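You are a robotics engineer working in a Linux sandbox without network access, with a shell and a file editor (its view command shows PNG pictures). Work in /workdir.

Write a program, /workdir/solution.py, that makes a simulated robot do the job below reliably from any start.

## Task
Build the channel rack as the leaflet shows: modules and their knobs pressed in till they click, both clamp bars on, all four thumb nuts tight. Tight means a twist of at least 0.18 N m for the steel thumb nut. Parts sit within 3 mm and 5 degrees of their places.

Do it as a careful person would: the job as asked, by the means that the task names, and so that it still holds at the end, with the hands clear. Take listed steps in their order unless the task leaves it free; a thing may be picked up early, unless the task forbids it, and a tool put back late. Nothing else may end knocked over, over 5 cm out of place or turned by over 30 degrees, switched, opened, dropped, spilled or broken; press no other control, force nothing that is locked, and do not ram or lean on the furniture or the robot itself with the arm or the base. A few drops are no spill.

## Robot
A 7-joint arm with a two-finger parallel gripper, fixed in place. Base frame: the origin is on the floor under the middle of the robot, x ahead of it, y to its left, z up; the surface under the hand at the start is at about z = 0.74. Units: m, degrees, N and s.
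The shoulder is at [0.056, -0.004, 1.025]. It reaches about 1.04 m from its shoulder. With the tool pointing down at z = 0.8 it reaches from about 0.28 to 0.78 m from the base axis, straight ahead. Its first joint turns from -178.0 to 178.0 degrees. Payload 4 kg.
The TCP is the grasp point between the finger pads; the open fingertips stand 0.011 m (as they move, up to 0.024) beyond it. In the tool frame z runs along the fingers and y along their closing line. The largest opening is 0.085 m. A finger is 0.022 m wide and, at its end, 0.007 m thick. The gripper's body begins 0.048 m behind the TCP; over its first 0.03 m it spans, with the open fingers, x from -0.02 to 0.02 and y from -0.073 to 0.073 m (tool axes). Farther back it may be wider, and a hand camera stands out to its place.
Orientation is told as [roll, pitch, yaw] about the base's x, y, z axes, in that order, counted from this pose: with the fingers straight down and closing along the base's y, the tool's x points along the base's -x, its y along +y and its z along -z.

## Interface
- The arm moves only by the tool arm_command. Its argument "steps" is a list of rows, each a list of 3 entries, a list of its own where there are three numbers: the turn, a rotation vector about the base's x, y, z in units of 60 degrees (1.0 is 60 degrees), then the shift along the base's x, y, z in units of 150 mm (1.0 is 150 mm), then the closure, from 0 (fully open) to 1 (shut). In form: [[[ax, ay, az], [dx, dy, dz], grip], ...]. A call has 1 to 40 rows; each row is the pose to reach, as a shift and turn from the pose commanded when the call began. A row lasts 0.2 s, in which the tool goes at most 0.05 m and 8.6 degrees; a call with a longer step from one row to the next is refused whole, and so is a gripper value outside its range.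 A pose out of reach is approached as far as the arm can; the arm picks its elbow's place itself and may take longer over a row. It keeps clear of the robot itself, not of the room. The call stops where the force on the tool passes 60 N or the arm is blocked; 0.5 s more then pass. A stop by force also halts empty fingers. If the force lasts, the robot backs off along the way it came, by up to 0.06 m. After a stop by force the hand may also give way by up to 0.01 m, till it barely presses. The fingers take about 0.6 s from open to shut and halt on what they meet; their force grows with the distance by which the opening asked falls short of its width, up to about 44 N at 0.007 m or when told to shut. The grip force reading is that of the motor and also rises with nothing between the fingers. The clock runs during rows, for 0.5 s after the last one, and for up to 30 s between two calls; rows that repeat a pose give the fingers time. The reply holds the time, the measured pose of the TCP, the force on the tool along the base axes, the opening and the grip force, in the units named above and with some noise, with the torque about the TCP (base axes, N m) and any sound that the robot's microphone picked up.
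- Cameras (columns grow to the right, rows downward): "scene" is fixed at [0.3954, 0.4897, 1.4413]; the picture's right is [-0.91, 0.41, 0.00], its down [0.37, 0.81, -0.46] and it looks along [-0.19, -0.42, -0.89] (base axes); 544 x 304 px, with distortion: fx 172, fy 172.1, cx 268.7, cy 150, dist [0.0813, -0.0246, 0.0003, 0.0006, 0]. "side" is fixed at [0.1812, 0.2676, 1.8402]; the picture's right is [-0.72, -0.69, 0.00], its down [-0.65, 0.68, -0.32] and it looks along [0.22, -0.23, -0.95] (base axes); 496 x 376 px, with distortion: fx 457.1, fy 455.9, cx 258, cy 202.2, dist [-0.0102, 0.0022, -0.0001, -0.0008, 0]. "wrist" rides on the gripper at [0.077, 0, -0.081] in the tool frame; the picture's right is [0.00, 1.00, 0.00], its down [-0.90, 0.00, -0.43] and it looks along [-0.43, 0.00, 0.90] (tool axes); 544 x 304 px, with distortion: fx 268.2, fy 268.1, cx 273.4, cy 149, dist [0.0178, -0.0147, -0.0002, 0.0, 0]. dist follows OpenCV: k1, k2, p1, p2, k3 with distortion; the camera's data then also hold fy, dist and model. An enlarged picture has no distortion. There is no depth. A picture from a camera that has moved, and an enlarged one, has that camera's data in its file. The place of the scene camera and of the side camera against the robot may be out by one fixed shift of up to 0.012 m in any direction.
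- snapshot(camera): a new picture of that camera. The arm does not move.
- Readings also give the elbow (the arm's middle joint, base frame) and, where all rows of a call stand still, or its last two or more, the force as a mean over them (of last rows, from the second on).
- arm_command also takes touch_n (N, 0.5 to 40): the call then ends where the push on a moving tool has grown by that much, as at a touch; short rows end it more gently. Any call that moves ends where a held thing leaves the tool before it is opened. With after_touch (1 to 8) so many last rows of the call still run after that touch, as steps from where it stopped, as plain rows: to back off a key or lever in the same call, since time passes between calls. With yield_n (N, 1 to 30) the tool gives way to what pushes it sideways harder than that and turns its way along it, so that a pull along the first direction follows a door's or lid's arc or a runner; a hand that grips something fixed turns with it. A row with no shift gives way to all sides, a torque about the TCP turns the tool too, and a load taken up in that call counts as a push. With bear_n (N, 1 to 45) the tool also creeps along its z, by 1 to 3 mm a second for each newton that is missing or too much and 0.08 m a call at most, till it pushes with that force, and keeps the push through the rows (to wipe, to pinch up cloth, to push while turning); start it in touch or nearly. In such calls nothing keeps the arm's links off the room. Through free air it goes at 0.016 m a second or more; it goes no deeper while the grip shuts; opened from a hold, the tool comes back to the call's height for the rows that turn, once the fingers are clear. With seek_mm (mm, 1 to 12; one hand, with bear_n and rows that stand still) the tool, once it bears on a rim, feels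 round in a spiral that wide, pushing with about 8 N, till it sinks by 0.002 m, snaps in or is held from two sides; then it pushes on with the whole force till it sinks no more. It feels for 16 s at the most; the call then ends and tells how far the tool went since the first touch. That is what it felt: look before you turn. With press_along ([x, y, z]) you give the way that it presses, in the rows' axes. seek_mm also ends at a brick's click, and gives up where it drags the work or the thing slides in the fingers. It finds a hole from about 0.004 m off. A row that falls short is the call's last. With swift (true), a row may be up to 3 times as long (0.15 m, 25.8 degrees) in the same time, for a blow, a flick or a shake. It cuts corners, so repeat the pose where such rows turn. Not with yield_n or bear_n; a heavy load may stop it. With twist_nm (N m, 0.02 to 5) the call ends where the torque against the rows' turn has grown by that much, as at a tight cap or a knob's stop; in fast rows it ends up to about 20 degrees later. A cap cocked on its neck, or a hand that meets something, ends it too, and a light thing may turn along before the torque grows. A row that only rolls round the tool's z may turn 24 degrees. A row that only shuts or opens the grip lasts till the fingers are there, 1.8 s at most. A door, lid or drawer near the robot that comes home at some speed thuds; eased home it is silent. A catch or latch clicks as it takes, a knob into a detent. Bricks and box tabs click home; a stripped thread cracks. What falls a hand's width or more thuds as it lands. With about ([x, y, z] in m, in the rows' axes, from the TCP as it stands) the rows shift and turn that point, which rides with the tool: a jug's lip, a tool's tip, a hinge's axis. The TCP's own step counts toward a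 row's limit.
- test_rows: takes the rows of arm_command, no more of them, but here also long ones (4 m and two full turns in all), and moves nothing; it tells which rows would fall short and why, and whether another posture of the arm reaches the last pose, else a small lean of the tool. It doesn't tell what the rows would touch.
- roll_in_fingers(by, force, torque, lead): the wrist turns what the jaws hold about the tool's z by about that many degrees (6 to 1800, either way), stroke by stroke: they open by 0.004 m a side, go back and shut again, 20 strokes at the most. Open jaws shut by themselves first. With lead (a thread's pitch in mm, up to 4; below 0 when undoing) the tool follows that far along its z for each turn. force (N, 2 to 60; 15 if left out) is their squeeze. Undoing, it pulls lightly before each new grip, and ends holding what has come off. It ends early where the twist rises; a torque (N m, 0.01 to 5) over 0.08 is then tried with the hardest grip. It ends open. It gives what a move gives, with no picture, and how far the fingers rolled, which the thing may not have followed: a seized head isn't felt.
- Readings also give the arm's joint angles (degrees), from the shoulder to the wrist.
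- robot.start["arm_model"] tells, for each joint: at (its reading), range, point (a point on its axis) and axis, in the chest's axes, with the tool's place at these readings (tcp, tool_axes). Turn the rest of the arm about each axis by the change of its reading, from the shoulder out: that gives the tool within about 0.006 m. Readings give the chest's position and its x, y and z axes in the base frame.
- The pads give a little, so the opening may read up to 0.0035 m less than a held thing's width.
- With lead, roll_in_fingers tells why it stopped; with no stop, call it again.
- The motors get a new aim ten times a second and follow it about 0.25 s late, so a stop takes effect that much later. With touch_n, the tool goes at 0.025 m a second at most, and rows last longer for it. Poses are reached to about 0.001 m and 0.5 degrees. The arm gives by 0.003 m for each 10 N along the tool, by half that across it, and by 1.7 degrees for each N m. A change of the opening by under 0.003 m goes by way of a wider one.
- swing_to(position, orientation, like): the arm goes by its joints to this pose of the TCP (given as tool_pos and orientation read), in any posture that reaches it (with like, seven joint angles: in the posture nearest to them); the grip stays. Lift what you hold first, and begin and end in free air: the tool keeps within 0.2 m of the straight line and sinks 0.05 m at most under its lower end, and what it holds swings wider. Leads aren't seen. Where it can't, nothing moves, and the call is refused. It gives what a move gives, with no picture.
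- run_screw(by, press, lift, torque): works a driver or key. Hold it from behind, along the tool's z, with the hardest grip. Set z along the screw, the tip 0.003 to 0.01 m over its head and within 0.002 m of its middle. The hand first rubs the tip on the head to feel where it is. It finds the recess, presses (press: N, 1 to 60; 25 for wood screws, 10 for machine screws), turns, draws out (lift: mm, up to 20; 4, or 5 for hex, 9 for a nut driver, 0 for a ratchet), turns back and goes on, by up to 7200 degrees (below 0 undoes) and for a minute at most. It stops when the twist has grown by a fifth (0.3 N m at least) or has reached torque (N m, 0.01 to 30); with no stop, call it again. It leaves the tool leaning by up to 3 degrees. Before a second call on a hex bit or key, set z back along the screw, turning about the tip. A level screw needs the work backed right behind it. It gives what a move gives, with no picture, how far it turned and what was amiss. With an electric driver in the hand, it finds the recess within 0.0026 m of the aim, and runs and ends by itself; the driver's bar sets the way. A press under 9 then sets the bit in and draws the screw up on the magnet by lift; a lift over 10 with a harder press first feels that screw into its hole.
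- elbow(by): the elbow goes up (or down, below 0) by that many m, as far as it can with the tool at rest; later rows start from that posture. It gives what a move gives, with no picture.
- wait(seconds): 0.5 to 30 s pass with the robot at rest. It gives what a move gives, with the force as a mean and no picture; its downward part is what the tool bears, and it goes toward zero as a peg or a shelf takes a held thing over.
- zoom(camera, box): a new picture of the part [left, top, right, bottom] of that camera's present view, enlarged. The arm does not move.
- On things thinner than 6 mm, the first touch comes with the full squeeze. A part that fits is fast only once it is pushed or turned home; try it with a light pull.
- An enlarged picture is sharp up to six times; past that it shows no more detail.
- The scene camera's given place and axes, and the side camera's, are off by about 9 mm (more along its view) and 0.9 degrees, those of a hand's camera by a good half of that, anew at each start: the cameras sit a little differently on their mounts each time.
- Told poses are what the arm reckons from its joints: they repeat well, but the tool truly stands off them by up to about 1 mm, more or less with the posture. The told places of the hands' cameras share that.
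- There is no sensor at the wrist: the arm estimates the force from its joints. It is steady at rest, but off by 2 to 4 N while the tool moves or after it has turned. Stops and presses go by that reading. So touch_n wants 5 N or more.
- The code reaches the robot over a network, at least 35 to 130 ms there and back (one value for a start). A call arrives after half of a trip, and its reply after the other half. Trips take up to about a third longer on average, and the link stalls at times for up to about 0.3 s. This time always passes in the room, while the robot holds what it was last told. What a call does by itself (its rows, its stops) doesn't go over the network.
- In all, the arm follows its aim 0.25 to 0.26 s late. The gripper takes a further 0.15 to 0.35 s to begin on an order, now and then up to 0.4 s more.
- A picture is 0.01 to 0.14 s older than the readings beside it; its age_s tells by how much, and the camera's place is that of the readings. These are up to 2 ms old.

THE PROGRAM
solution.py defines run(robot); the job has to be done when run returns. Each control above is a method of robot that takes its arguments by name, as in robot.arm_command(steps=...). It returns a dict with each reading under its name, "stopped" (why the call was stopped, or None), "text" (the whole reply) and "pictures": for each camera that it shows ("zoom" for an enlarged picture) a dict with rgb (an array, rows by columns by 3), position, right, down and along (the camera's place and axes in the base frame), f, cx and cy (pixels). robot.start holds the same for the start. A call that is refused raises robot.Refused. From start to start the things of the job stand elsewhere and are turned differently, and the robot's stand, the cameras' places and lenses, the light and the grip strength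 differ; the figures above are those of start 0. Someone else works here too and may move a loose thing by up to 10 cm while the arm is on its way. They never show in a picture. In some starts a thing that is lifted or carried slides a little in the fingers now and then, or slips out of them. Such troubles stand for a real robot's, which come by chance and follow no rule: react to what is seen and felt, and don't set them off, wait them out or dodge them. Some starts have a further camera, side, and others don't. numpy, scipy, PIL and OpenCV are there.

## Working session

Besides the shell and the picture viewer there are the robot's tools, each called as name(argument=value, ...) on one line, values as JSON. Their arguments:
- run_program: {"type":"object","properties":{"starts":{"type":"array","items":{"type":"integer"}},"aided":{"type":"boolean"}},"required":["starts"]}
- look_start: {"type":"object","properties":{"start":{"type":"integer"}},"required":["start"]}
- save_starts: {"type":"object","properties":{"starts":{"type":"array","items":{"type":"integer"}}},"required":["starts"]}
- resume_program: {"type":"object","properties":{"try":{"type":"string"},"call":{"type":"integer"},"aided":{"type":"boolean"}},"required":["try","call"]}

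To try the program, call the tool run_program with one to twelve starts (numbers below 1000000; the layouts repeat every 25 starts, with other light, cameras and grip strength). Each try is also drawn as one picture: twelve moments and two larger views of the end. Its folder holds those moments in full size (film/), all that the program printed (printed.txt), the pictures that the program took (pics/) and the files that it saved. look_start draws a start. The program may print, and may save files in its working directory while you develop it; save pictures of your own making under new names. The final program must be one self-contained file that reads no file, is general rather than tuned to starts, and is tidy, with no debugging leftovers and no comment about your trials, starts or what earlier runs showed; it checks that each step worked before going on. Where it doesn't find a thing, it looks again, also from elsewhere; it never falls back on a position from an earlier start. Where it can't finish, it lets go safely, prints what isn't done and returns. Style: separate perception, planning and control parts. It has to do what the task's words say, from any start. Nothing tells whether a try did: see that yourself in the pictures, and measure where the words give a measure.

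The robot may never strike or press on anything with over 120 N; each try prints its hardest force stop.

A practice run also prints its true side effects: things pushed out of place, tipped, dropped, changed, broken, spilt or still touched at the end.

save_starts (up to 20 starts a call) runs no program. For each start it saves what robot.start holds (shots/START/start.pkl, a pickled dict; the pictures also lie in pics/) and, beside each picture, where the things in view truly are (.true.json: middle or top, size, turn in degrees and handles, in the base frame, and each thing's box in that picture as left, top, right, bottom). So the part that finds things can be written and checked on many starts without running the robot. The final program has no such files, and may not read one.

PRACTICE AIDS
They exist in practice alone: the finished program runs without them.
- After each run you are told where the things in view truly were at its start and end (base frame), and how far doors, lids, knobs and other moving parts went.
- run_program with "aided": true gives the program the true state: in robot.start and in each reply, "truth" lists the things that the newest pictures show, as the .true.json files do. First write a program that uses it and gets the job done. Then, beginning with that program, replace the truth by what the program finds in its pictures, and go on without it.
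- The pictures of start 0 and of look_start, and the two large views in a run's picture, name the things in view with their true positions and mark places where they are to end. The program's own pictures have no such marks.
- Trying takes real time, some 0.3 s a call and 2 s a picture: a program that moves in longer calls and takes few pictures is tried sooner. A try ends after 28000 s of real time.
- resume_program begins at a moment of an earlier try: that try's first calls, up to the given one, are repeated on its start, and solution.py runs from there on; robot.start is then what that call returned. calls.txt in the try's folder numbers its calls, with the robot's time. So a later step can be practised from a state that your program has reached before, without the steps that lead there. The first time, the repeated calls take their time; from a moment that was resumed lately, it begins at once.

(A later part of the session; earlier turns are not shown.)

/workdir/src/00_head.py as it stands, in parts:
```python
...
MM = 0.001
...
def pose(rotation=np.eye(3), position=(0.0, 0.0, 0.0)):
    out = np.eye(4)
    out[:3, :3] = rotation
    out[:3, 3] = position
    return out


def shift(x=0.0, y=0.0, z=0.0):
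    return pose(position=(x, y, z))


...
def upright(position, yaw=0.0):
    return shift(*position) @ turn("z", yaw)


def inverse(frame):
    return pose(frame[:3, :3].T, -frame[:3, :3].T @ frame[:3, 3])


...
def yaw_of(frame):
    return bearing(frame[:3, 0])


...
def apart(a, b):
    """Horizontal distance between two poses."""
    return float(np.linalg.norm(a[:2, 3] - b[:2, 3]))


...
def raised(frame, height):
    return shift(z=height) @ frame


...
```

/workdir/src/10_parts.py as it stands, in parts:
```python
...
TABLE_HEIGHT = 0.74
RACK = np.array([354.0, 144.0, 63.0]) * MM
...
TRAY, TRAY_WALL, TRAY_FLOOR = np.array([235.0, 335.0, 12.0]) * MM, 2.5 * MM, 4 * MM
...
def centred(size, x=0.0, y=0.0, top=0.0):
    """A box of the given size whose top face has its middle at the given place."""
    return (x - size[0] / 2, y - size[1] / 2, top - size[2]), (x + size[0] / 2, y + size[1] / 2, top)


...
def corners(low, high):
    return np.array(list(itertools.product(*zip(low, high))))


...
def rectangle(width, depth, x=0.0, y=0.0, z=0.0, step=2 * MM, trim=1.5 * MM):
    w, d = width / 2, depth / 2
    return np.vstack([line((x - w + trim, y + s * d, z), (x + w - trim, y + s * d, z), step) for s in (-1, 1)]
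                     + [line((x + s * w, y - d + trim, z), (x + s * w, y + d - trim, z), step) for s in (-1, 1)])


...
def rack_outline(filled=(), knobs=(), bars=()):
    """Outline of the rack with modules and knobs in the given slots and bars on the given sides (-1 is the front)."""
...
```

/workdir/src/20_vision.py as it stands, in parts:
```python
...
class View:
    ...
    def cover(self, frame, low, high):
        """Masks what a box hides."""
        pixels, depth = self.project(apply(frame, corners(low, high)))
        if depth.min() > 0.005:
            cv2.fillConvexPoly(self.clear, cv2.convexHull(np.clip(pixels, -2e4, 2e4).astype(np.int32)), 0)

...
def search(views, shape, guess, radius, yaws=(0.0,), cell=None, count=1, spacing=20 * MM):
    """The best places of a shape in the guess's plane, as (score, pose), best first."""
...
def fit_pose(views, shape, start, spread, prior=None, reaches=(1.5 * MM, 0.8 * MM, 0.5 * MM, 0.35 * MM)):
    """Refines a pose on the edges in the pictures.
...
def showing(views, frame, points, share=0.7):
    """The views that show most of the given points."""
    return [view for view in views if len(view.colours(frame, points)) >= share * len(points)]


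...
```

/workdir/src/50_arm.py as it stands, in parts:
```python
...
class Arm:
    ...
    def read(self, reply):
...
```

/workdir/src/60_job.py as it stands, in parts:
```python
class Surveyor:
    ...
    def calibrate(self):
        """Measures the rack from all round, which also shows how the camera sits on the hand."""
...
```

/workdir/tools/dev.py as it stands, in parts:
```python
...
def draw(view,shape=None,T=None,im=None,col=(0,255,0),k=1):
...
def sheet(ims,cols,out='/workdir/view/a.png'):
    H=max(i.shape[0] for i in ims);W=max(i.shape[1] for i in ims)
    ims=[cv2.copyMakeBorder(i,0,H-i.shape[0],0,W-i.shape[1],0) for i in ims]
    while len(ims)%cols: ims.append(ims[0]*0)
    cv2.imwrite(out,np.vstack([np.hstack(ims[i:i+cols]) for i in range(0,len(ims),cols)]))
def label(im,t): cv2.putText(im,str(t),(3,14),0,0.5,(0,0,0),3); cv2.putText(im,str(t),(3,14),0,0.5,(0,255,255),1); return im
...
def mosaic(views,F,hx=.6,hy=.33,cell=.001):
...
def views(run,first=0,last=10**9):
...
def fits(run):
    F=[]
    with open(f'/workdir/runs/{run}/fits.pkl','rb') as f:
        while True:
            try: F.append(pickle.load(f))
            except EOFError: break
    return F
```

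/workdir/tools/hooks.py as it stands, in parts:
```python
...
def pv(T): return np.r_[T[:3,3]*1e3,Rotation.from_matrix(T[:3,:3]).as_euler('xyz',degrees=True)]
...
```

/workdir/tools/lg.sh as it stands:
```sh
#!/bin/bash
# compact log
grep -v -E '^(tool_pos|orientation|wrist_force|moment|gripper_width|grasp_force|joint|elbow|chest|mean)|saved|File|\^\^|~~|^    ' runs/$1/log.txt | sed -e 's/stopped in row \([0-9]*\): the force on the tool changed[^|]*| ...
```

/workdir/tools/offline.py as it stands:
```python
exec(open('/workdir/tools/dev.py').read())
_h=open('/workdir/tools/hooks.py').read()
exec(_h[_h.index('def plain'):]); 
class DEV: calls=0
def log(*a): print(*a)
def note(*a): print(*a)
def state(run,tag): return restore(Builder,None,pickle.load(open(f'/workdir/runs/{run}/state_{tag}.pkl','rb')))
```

View /workdir/runs/030_start104/film.png

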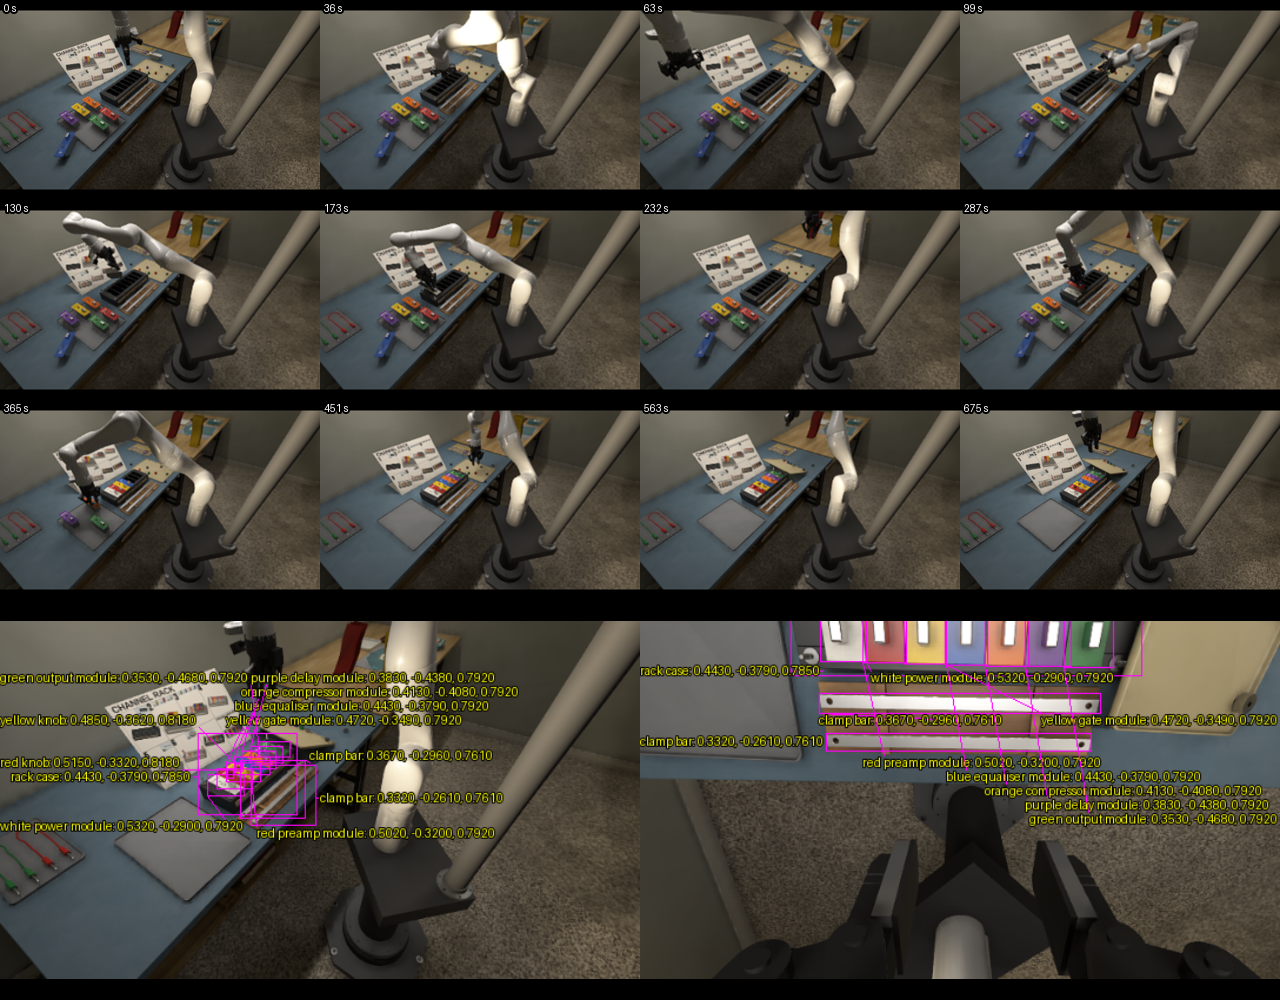

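```bash
cd /workdir && tools/lg.sh 030_start104 230 | grep -A12 -E "^\[24[6-9]" | head -30; cat > /tmp/a.py <<'E'
exec(open('tools/offline.py').read())
w=state('030_start104','yellowknob'); sc=w.scene
print([pv(t) for t in sc.trays])
for t in sc.loose: print(t,pv(t.pose),[pv(inverse(tr)@t.pose)[:3] for tr in sc.trays])
V=views('030_start104',244,268)
sheet([label(draw(v),v.call) for v in V[:8]],2)
E
python3 /tmp/a.py
```

```text
[248 493s] seated yellow knob d [ 0.26 0.5 -0.02 0. 0. -0. ] sup 0.76 seen 1.00
[251 500s] close look blue knob d [-0.45 -1.08 -0.02 -0. -0. 0. ] sup 0.75 seen 1.00
[254 509s] gripped blue knob [ -0.46 0.38 11.81 -179.98 -0.2 -4.92] 21.6 0.0
[256 518s] cmd 33 {} pos [ 456.2 -391.5 878.4] F [-3.2, 2.5, -0.4] M [-0.11, -0.32, -0.01] w 0.0 | None | heard: thud, thud, thud, thud
[256 518s] TROUBLE blue knob it has left the fingers
[256 518s] LOST blue knob [ 455.39 -390.6 866.88 -0.2 0.02 -40.28] [-0.29 18.15 63.68 -0.2 0.02 94.87] ud, thud, thud, thud
[261 523s] found knob 0 of 1
[264 527s] found knob 0 of 1
[268 536s] found knob 0 of 1
[292 563s] found knob 0 of 1
[331 599s] found knob 1 of 1
[334 612s] close look blue knob d [ 1.53 -1.55 -0. -0. 0. 0. ] sup 0.57 seen 1.00
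[334 612s] TROUBLE blue knob it is not where it was seen
[array([ 197.43, -592.33,  751.62,    0.  ,    0.  , -135.  ]), array([ 658.12, -120.72,  751.31,    0.  ,   -0.  , -136.95])]
orange knob [ 316.07 -609.28  762.21    0.      0.   -134.44] [array([-71.91,  95.87,  10.59]), array([583.46, 123.54,  10.89])]
purple knob [ 243.92 -629.07  762.21    0.      0.   -134.3 ] [array([-6.9 , 58.86, 10.59]), array([649.69,  88.75,  10.89])]
green knob [ 246.48 -540.33  762.21    0.      0.   -134.29] [array([-71.45,  -2.09,  10.59]), array([587.25,  25.64,  10.89])]
blue knob [ 135.51 -403.41  758.21    0.      0.   -134.28] [array([ -89.8 , -177.37,    6.59]), array([ 574.88, -150.16,    6.89])]
nut [ 381.89 -711.58  755.21    0.      0.   -134.44] [array([-46.11, 214.76,   3.59]), array([605.19, 243.23,   3.89])]
nut [ 121.06 -612.1   759.21    0.      0.   -134.3 ] [array([ 67.98, -40.02,   7.59]), array([727.89,  -7.52,   7.89])]
nut [   8.23 -620.45  755.21    0.      0.   -134.3 ] [array([ 153.67, -113.89,    3.59]), array([816.04, -78.43,   3.89])]
nut [  99.07 -491.38  759.21    0.      0.   -134.28] [array([  -1.83, -140.93,    7.59]), array([ 661.56, -110.74,    7.89])]
bar [ 366.92 -295.54  765.39    0.      0.01 -135.01] [array([-329.71,  -90.02,   13.77]), array([332.13, -71.02,  14.08])]
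bar [ 331.47 -260.24  765.24   -0.     -0.   -135.  ] [array([-329.6 , -140.05,   13.62]), array([ 333.94, -121.02,   13.93])]
```

View /workdir/view/a.png

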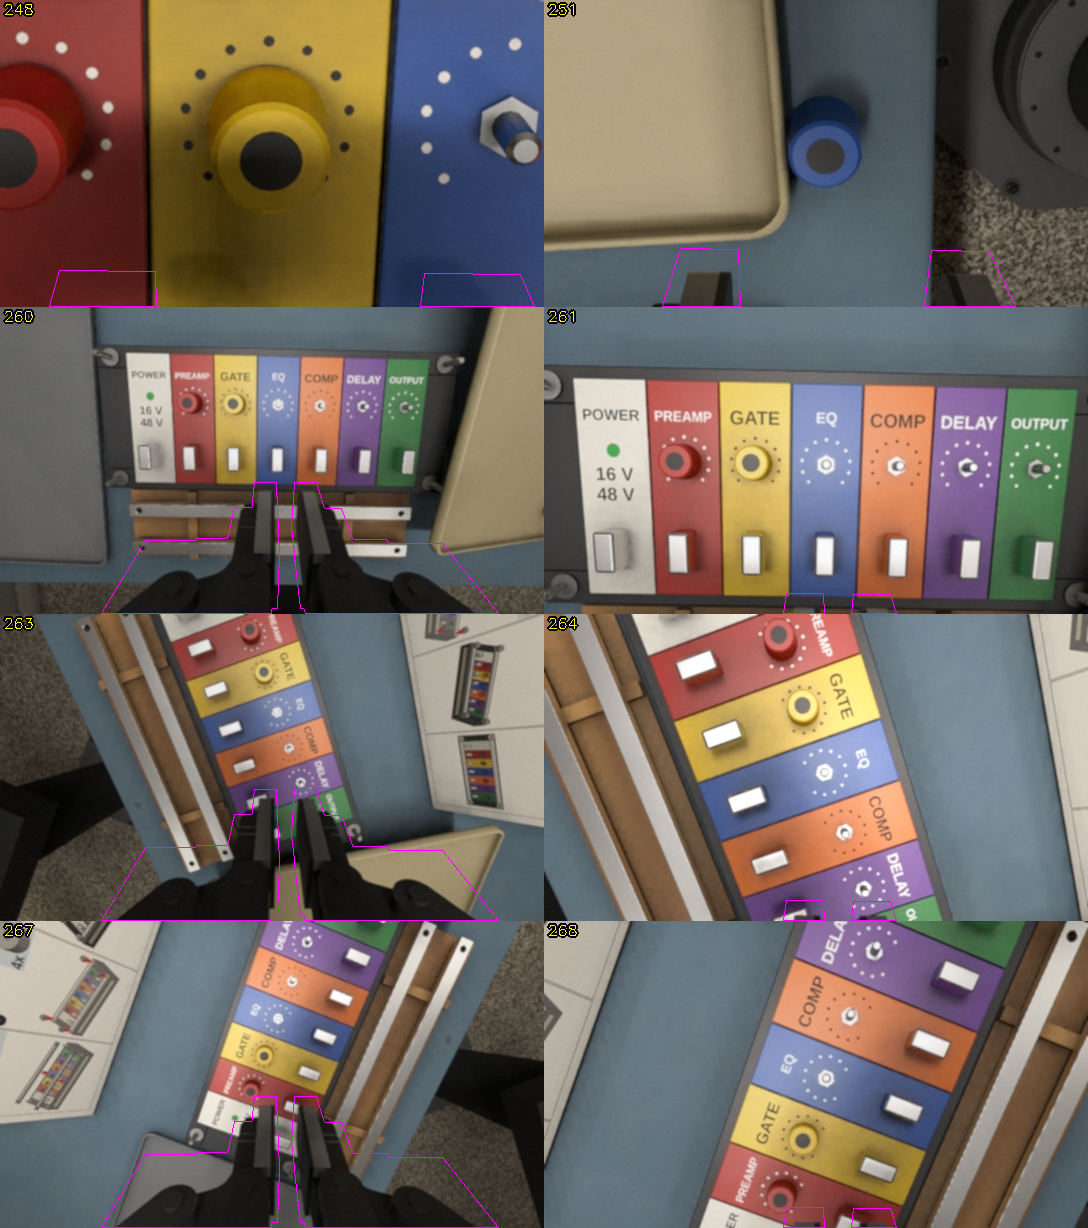

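```bash
cd /workdir && grep -h "gripped" runs/030*/log.txt | awk '{k=($4=="bar"||$4=="nut")?$4:$5; print k, $(NF-1)}' | sort | uniq -c | awk '{a[$2]=a[$2]" "$3"x"$1} END{for(k in a) print k,a[k]}'; for s in 104 107 108 112; do echo == $s; tools/lg.sh 030_start$s 150 | grep -B9 -A9 "did not click" | grep -v "out of reach" | head -48; done
```

```text
nut  24.7x2 24.8x8 25.0x1 25.1x1 25.2x11 25.4x3 25.5x2 25.6x4 25.7x1
module  11.8x7 11.9x21 12.0x29 12.1x8 12.2x7
knob  19.0x1 19.1x5 19.2x6 19.4x2 19.5x2 19.6x2 19.7x2 19.8x2 19.9x6 20.0x7 20.1x3 20.2x1 20.3x1 20.4x9 20.5x7 21.6x1
bar  15.8x1 15.9x3 16.0x8 16.1x2 16.4x1 16.5x1 16.6x1 16.7x1
== 104
[65 139s] UNWIND [ -34.2 60.7 -0.9 30.7 -176.5 -116.8 -175.1]
[72 165s] in hand white module d [-0.03 -0.26 -0.21 -0.15 0.04 0.1 ] sup 0.96 seen 0.57
[73 165s] rack None d [ 0.29 1. 0.13 0.01 0.06 -0.02] sup 0.95 seen 0.16
[75 169s] entered -0.2 [ 0.9 0. -2.3]
[77 172s] inner -0.3 1.5 6.3 [-0.5 1.4 -1.9]
[79 175s] inner -0.6 3.0 10.6 [ 1.7 0.1 -1.2]
[81 177s] inner -1.5 1.5 6.4 [ 0.5 -0.9 -1.9]
[82 178s] pressed 12.1 [-1.2 0. -2.7]
[82 178s] TROUBLE white module it did not click
[84 185s] UNWIND [ -45.3 66.5 -20.6 24.8 -175.1 -117.2 151.6]
[90 200s] in hand white module d [ 0.12 0.33 8.67 13.06 0.09 0.19] sup 0.93 seen 0.63
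[94 208s] set down white module [ 138.74 -778.53 793.21 0. 0. 47.2 ]
[96 218s] UNWIND [ -73.5 70.7 18.6 22.3 -175.6 -117.8 -141.5]
[100 238s] close look white module d [-0.3 1.74 0.24 0.15 -0.22 -0.01] sup 0.95 seen 0.47
== 107
[155 286s] close look orange module d [-0.8 -0.39 -1.1 0.31 -0.73 0.07] sup 0.96 seen 0.90
[158 291s] gripped orange module [ 33.81 0.24 27.95 179.6 0. 90.06] 12.0 0.0
[162 299s] in hand orange module d [ 0.13 -0.36 -2.74 -3.87 0.02 -0.01] sup 0.93 seen 0.61
[165 303s] in hand orange module d [ 0.03 -0.04 -0.4 -0.68 -0.01 -0.1 ] sup 0.97 seen 0.61
[166 303s] rack None d [-0.03 0.15 0.09 -0.09 0.05 -0.05] sup 0.89 seen 0.51
[168 306s] entered -0.3 [ 2.7 -0.2 -2.2]
[170 310s] inner -0.3 1.5 2.0 [-7. 8. 4.1]
[172 312s] inner -0.6 3.0 1.8 [-3.2 2. 2.2]
[173 314s] pressed 6.4 [-1.1 2.2 -0.1]
[173 314s] TROUBLE orange module it did not click
[177 319s] in hand orange module d [-0. -1.39 10.16 15.11 0.07 0.03] sup 0.98 seen 0.62
[180 323s] in hand orange module d [-0. 0.06 -0.26 0.37 0.01 -0. ] sup 1.00 seen 0.62
[181 323s] rack None d [ 0.18 0.15 0.16 -0.19 0.01 0.01] sup 0.89 seen 0.40
[183 327s] entered -0.2 [-0.9 0.2 -1.3]
[185 330s] inner -0.3 1.5 -0.3 [-0.7 1.2 0.4]
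[186 332s] pressed -0.1 snap [-0.7 1.9 -2.6]
[189 335s] seated orange module d [-0.06 -0.85 -0.42 0.02 -0.03 0.02] sup 0.92 seen 0.86
[192 343s] close look purple module d [ 0.5 -0.66 -0.57 0.58 0.37 0.02] sup 0.92 seen 0.57
[195 348s] gripped purple module [ 38.87 -0.38 17.28 -160.1 0.01 90.01] 12.0 19.999999999999993
== 108
[113 220s] seated yellow module d [ 0.3 -0.48 -0.1 -0.01 -0.04 -0.14] sup 0.88 seen 0.93
[115 225s] close look blue module d [ 0.44 0. -0.72 0.19 -0.58 -0.07] sup 0.96 seen 0.92
[118 231s] gripped blue module [ 35.17 -0.2 27.02 -179.5 -0. 90.03] 12.1 0.0
[121 240s] in hand blue module d [ 0.37 -0.08 -2.6 -3.76 0.03 0.21] sup 1.00 seen 0.65
[123 242s] in hand blue module d [-0.01 -0.04 -0.24 -0.33 0.04 0.01] sup 1.00 seen 0.65
[124 242s] rack None d [-0.22 0. 0.33 0.04 0.02 0.05] sup 0.90 seen 0.65
[126 246s] entered 0.3 [-0.2 -0.4 -1.3]
[128 249s] inner -0.3 1.5 1.7 [-7.9 0.5 3.6]
[129 250s] pressed 5.7 [ 1.1 -3.5 -3.6]
[129 250s] TROUBLE blue module it did not click
[132 254s] in hand blue module d [ 0.03 -0.93 9.03 12.43 -0.04 -0.03] sup 0.94 seen 0.65
[134 257s] in hand blue module d [ 0.01 0.07 -0.07 0.56 0.01 0.03] sup 1.00 seen 0.65
[135 257s] rack None d [0.1 0.42 0.41 0.05 0.04 0.07] sup 0.90 seen 0.49
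[137 261s] entered -0.3 [ 0.8 0.6 -2.2]
[139 264s] inner -0.3 1.5 4.2 [-11.1 -2. 9. ]
[141 267s] inner -0.6 3.0 4.6 [ 0.1 -1.6 -2.8]
[143 269s] inner -1.5 1.5 3.0 [ 0.7 -0.1 0.8]
[144 271s] pressed 10.2 [-0.4 0.1 -4.1]
[144 271s] TROUBLE blue module it did not click
[147 281s] in hand blue module d [-0.04 -1.16 6.14 15.92 -0.01 -0.07] sup 0.95 seen 0.64
[151 289s] set down blue module [623.82 79.85 792.96 0. 0. 8.24]
[153 291s] close look blue module d [ 0.41 -1.54 -1.06 -0.11 0.71 0.1 ] sup 0.93 seen 0.93
[156 297s] gripped blue module [ 33.87 0.72 27.1 -179.6 0. 89.96] 12.1 0.0
[159 306s] in hand blue module d [-0.51 0.09 0.23 0.25 0.03 0.13] sup 0.96 seen 0.65
[160 306s] rack None d [-0.17 0.02 0.45 0.07 0.03 0.1 ] sup 0.90 seen 0.59
[162 309s] entered 0.5 [ 2.8 2.1 -3.6]
[164 312s] inner -0.3 1.5 0.3 [4.5 2.4 0.7]
[165 314s] pressed -0.7 snap [ 3.4 -1.2 -5.4]
== 112
[95 195s] close look red module d [-0.08 -0.06 -1.17 0.46 -0.68 -0.1 ] sup 0.92 seen 0.90
[98 200s] gripped red module [ 33.56 -0.12 26.42 -179.9 -0. 90.03] 11.9 0.0
[101 206s] in hand red module d [ 0.38 0.03 -0.34 -0.16 0.05 0.09] sup 0.97 seen 0.61
[102 206s] rack None d [ 0.31 0.01 -0.15 0.06 0.04 0.09] sup 0.96 seen 0.41
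[104 210s] entered -0.6 [-0.1 -0.5 -2.9]
[106 213s] inner -0.3 1.5 2.2 [-8.5 6.9 6.2]
[108 215s] inner -0.6 3.0 7.4 [-0.6 -0.1 -1.2]
[110 218s] inner -1.5 1.5 2.4 [-3.2 3.3 2.8]
[111 219s] pressed 7.9 [-1.6 2.7 1.2]
[111 219s] TROUBLE red module it did not click
[114 223s] in hand red module d [ 0.04 -0.5 7.33 13.43 0.01 -0.1 ] sup 0.99 seen 0.61
[116 226s] in hand red module d [ 0.01 -0.04 -0.04 -0.1 0.03 0.01] sup 1.00 seen 0.61
[117 226s] rack None d [ 0.36 0.04 -0.04 -0.04 -0.02 -0.03] sup 0.97 seen 0.35
[119 230s] entered 0.4 [ 0.2 -0.7 -2.7]
[121 233s] inner -0.3 1.5 -0.3 [ 0.7 0.1 -2.2]
[122 234s] pressed 0.1 snap [0.1 0.9 0.3]
[125 238s] seated red module d [-0.05 -0.69 -0.49 0.02 -0.06 -0.09] sup 0.89 seen 0.83
[127 241s] close look yellow module d [ 0.2 -0.59 -0.96 0.39 -0.65 0.02] sup 0.92 seen 0.90
[130 246s] gripped yellow module [ 34.85 -0.32 27.5 179.9 -0. 89.85] 11.9 0.0
```

```bash
cd /workdir && for s in 102 107 108 110; do echo == $s; tools/lg.sh 030_start$s 150 | grep -B2 -A4 -E "missed it|come along|left the fingers|not tight" | head -32; done
```

```text
== 102
[240 446s] seated yellow knob d [ 0.11 0.11 -0.02 0. -0. -0. ] sup 0.78 seen 1.00
[243 453s] close look blue knob d [-0.15 -0.39 -0.02 0. -0. -0. ] sup 0.63 seen 1.00
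[246 458s] TROUBLE blue knob the fingers missed it
[251 464s] found knob 1 of 1
[253 469s] close look blue knob d [-0.05 -0.68 -0.01 0. 0. -0. ] sup 0.70 seen 1.00
[256 474s] gripped blue knob [ -0.63 -0.29 10.8 179.9 -0. 89.75] 20.4 0.0
[259 482s] in hand blue knob d [ 0.54 -0.04 -0.02 0.05 -0. -0. ] sup 0.86 seen 0.64
== 107
[667 1275s] openings [25.2 24.7 24.7 24.7 24.7 24.7 24.7]
[699 1361s] run down -2.6 False
[700 1362s] TROUBLE back right nut it is not tight on the bar
[705 1373s] gauged nut d [ 1.18 1.18 -5.89 0. -0. 0. ] sup 0.94 seen 1.00
[705 1373s] sweep 68.37854146898104 168.0
[722 1400s] openings [24.7 25.2 25.7 25.7 24.7 25.2 25.7]
[722 1400s] run down -0.1 True
[726 1406s] gauged nut d [ 1.08 1.13 -5.47 0. -0. 0. ] sup 0.98 seen 1.00
[729 1412s] close look nut d [ 0.18 0.06 -0.03 0. 0. -0. ] sup 1.00 seen 1.00
[732 1417s] TROUBLE front left nut the fingers missed it
[738 1425s] found nut 1 of 1
[741 1430s] close look nut d [ 0.86 -0.1 -0.04 0. 0. -0. ] sup 0.98 seen 1.00
[744 1434s] gripped nut [ -0.49 -0.34 13.68 174.83 -0.55 83.95] 24.7 4.999999999999992
[749 1449s] in hand nut d [ 0.76 0.36 -0.08 0.07 -0.01 0. ] sup 0.85 seen 0.66
== 108
[265 502s] seated blue knob d [ 0.68 0.4 -0. -0. -0. 0. ] sup 0.74 seen 1.00
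[267 506s] close look orange knob d [ 0.1 -0.16 -0.03 0. -0. 0. ] sup 0.72 seen 1.00
[270 511s] TROUBLE orange knob the fingers missed it
[275 518s] found knob 1 of 1
[277 522s] close look orange knob d [-0.21 -0.68 -0.03 0. -0. 0. ] sup 0.69 seen 1.00
[280 526s] gripped orange knob [ 0.54 -0.22 10.89 -179.66 0.21 58.85] 19.9 0.0
[283 533s] in hand orange knob d [ 0.41 -0.34 -0.01 0.04 -0.02 -0. ] sup 0.99 seen 0.66
== 110
[263 474s] seated blue knob d [-0.02 0.48 -0.01 -0. -0. 0.01] sup 0.83 seen 1.00
[266 480s] close look orange knob d [ 0.16 -0.53 -0.04 0. -0. 0. ] sup 0.84 seen 1.00
[269 485s] TROUBLE orange knob the fingers missed it
[274 491s] found knob 1 of 1
[276 494s] close look orange knob d [ 0.42 0.2 -0.02 0. 0. -0. ] sup 0.72 seen 1.00
[279 499s] gripped orange knob [ 0.02 -0.87 11.94 -179.3 -0.02 92.04] 19.2 0.0
[282 507s] in hand orange knob d [ 1.24 0.36 -0.03 0.05 0. -0. ] sup 0.98 seen 0.64
```

```bash
cd /workdir && cat > /tmp/a.py <<'E'
exec(open('tools/offline.py').read())
ims=[]
for run,a,b in (('030_start101',21,48),('030_start103',28,60)):
    V=views(run,a,b); V=[v for v in V if v.f>400]
    rack=state('030_start103','survey').scene.rack if '103' in run else None
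    if rack is None:
        v=views(run,0,20)[-1]; mid=upright((0.056,-0.004,TABLE_HEIGHT+RACK[2]),-20)@upright((0.52,0,0),-90.)
        v0=views(run,0,20)[1]
        for s,f in search([v0],rack_outline(),mid,(.35,.3),np.arange(-90.,90.,2.),2.5*MM): rack=fit_pose([v0],rack_outline(),f,(20,20,1,.1,.1,3),reaches=np.array([4,3,2,1.5,1])*MM).pose
        rack=upright(rack[:3,3],yaw_of(rack))
    for v in V: v.cover(rack,*centred(RACK))
    middle = rack @ shift(z=TRAY[2] - RACK[2])
    found = search(V, tray_outline, middle, (0.45, 0.15), np.arange(-24.0, 24.1), 1.5 * MM, count=3, spacing=0.25)
    for s,f in found:
        ft=fit_pose(V, tray_outline, f, (10, 10, 1, 0.01, 0.01, 5), reaches=(1.5 * MM, MM)); print(run,len(V),round(s,2),pv(inverse(rack)@ft.pose),round(ft.support,2))
    ims.append(mosaic(V,middle,.62,.3,.001))
sheet(ims,1)
E
python3 /tmp/a.py
```

```text
030_start101 16 0.74 [332.21 -27.15 -52.96  -0.    -0.     2.56] 0.96
030_start101 16 0.37 [-321.23  -58.    -53.08   -0.     -0.      2.72] 0.61
030_start101 16 0.29 [ 95.95  58.94 -52.62   0.     0.     2.35] 0.36
030_start103 16 0.78 [333.61 -33.93 -53.87  -0.     0.   -13.06] 0.93
030_start103 16 0.44 [-329.53  -15.13  -51.99    0.      0.     -1.1 ] 0.38
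030_start103 16 0.27 [-90.49  57.34 -52.08  -0.     0.    -1.65] 0.34
```

View /workdir/view/a.png

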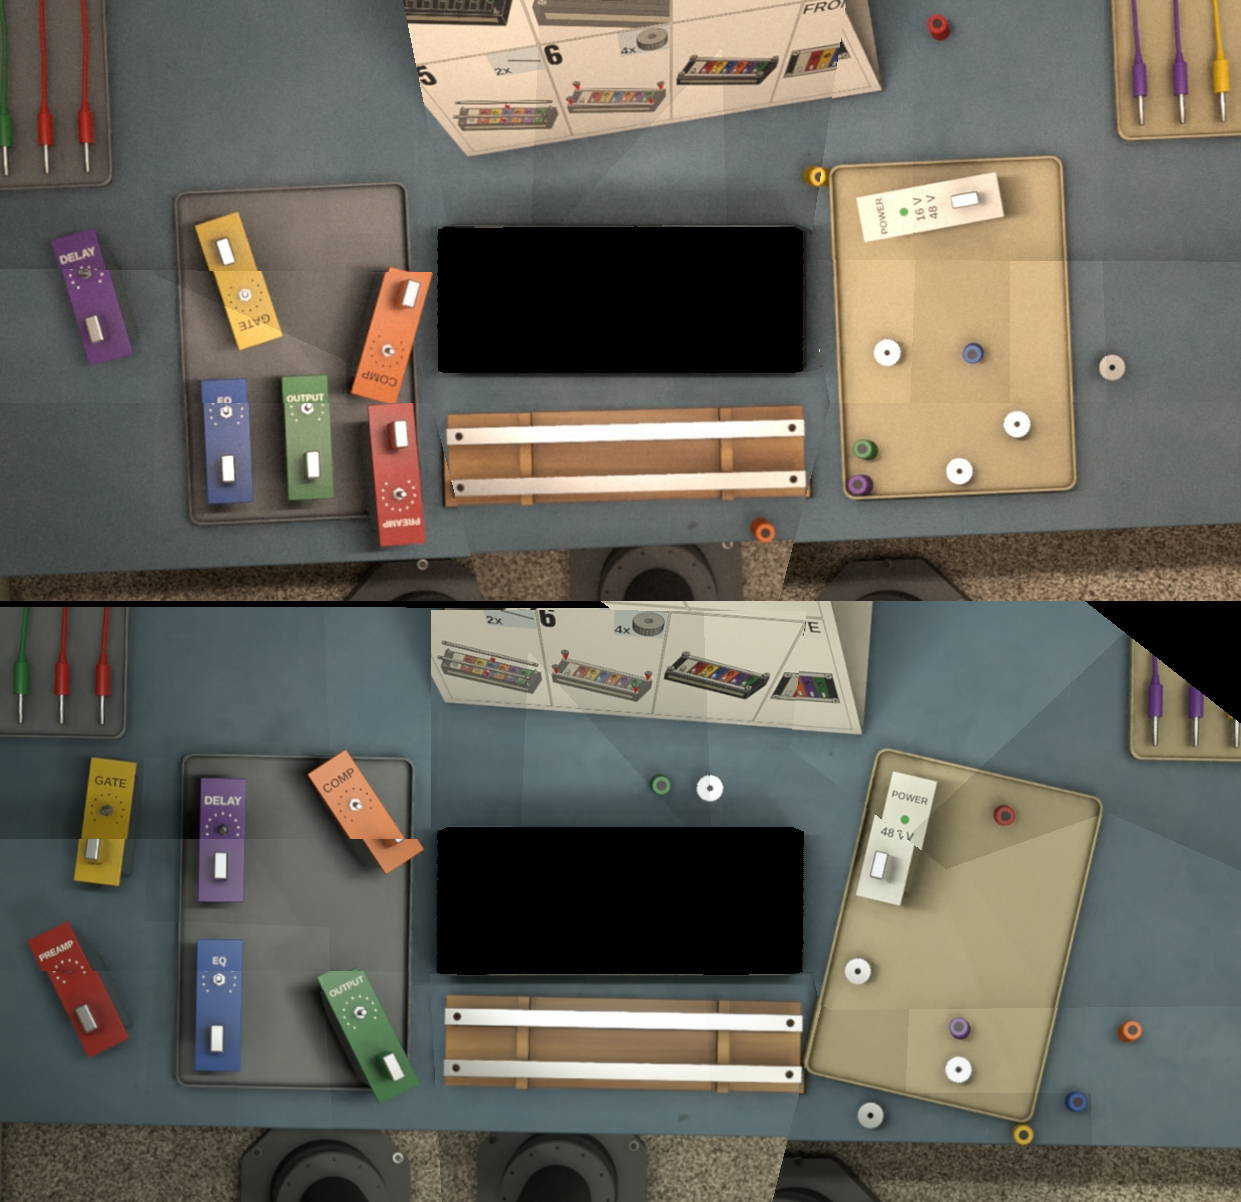

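```bash
cd /workdir && tools/lg.sh 030_start107 260 | grep -B3 -A5 -E "LOST" | head -20; grep -l LOST runs/0*/log.txt; cat > /tmp/a.py <<'E'
exec(open('tools/offline.py').read())
w=state('030_start102','greenknob'); sc=w.scene
F=[f for f in fits('030_start102') if f[1]=='bar look']; print([f[0] for f in F])
V=views('030_start102',0,27)
bars=[t for t in sc.loose if t.kind=='bar']; mid=upright((bars[0].pose[:3,3]+bars[1].pose[:3,3])/2,yaw_of(bars[0].pose)); mid[2,3]=sc.table
print(pv(mid),apart(bars[0].pose,bars[1].pose))
C=w.camera.correction
V=[v for v in views('030_start102',0,60)]
for v in V: v.calibrate(C)
V=showing(V,mid,corners((-.17,-.04,0),(.17,.04,0)),.5); print(len(V))
for z in (4,6,8,10,12):
  best=max(((fit_pose(V,lambda e:rectangle(a*MM,b*MM),raised(mid,z*MM),(1,1,.01,.01,.01,.3),reaches=(MM,.7*MM)).support,a,b) for a in (356,360,364) for b in (86,90,94,100)))
  print(z,best)
v=views('030_start102',F[1][0],F[1][0])[0]
sheet([cv2.resize(draw(v),None,fx=2,fy=2,interpolation=cv2.INTER_CUBIC)]+[cv2.resize(draw(x),None,fx=2,fy=2,interpolation=cv2.INTER_CUBIC) for x in V[2:3]],1)
E
python3 /tmp/a.py
```

```text
[477 890s] gripped nut [ -2.28 0.08 15.08 161.65 -8.09 67.04] 25.7 19.999999999999993
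[479 892s] cmd 21 {} pos [ 303. -774.1 794.9] F [-0.8, -1.3, -0.7] M [-0.02, -0.26, -0.05] w 0.0 | stopped in row 1: the held thing left the tool; the commanded pose is now t | 
[479 892s] TROUBLE front right nut the arm stopped on its way
[479 892s] LOST nut [ 304.13 -776.32 780.06 -0.07 -0.16 -138. ] [329.09 175.9 -22.72 -0.07 -0.16 -0.24] 
[485 900s] found nut 1 of 1
[488 904s] close look nut d [ 0.29 0.52 -0.03 0. 0. -0. ] sup 0.93 seen 1.00
[491 909s] gripped nut [ -2.6 -0.16 16.81 154.9 0.15 90.25] 25.2 25.000000000000004
[495 917s] in hand nut d [ 0.49 -0.24 -0.08 0.04 -0. -0. ] sup 1.00 seen 0.70
[496 917s] rack None d [-0.65 0.39 -0.37 -0.05 0.37 -0.04] sup 0.90 seen 0.46
runs/018_start1/log.txt
runs/020_start1/log.txt
runs/030_start104/log.txt
runs/030_start107/log.txt
[309, 330]
[ 247.66 -322.96  740.15    0.      0.   -135.21] 0.04990099657829449
13
4 (0.7050067658998647, 364, 94)
6 (0.6895695364238411, 360, 90)
8 (0.8402547065337763, 360, 90)
10 (0.7081701175153889, 356, 90)
12 (0.5520540236353405, 356, 90)
```

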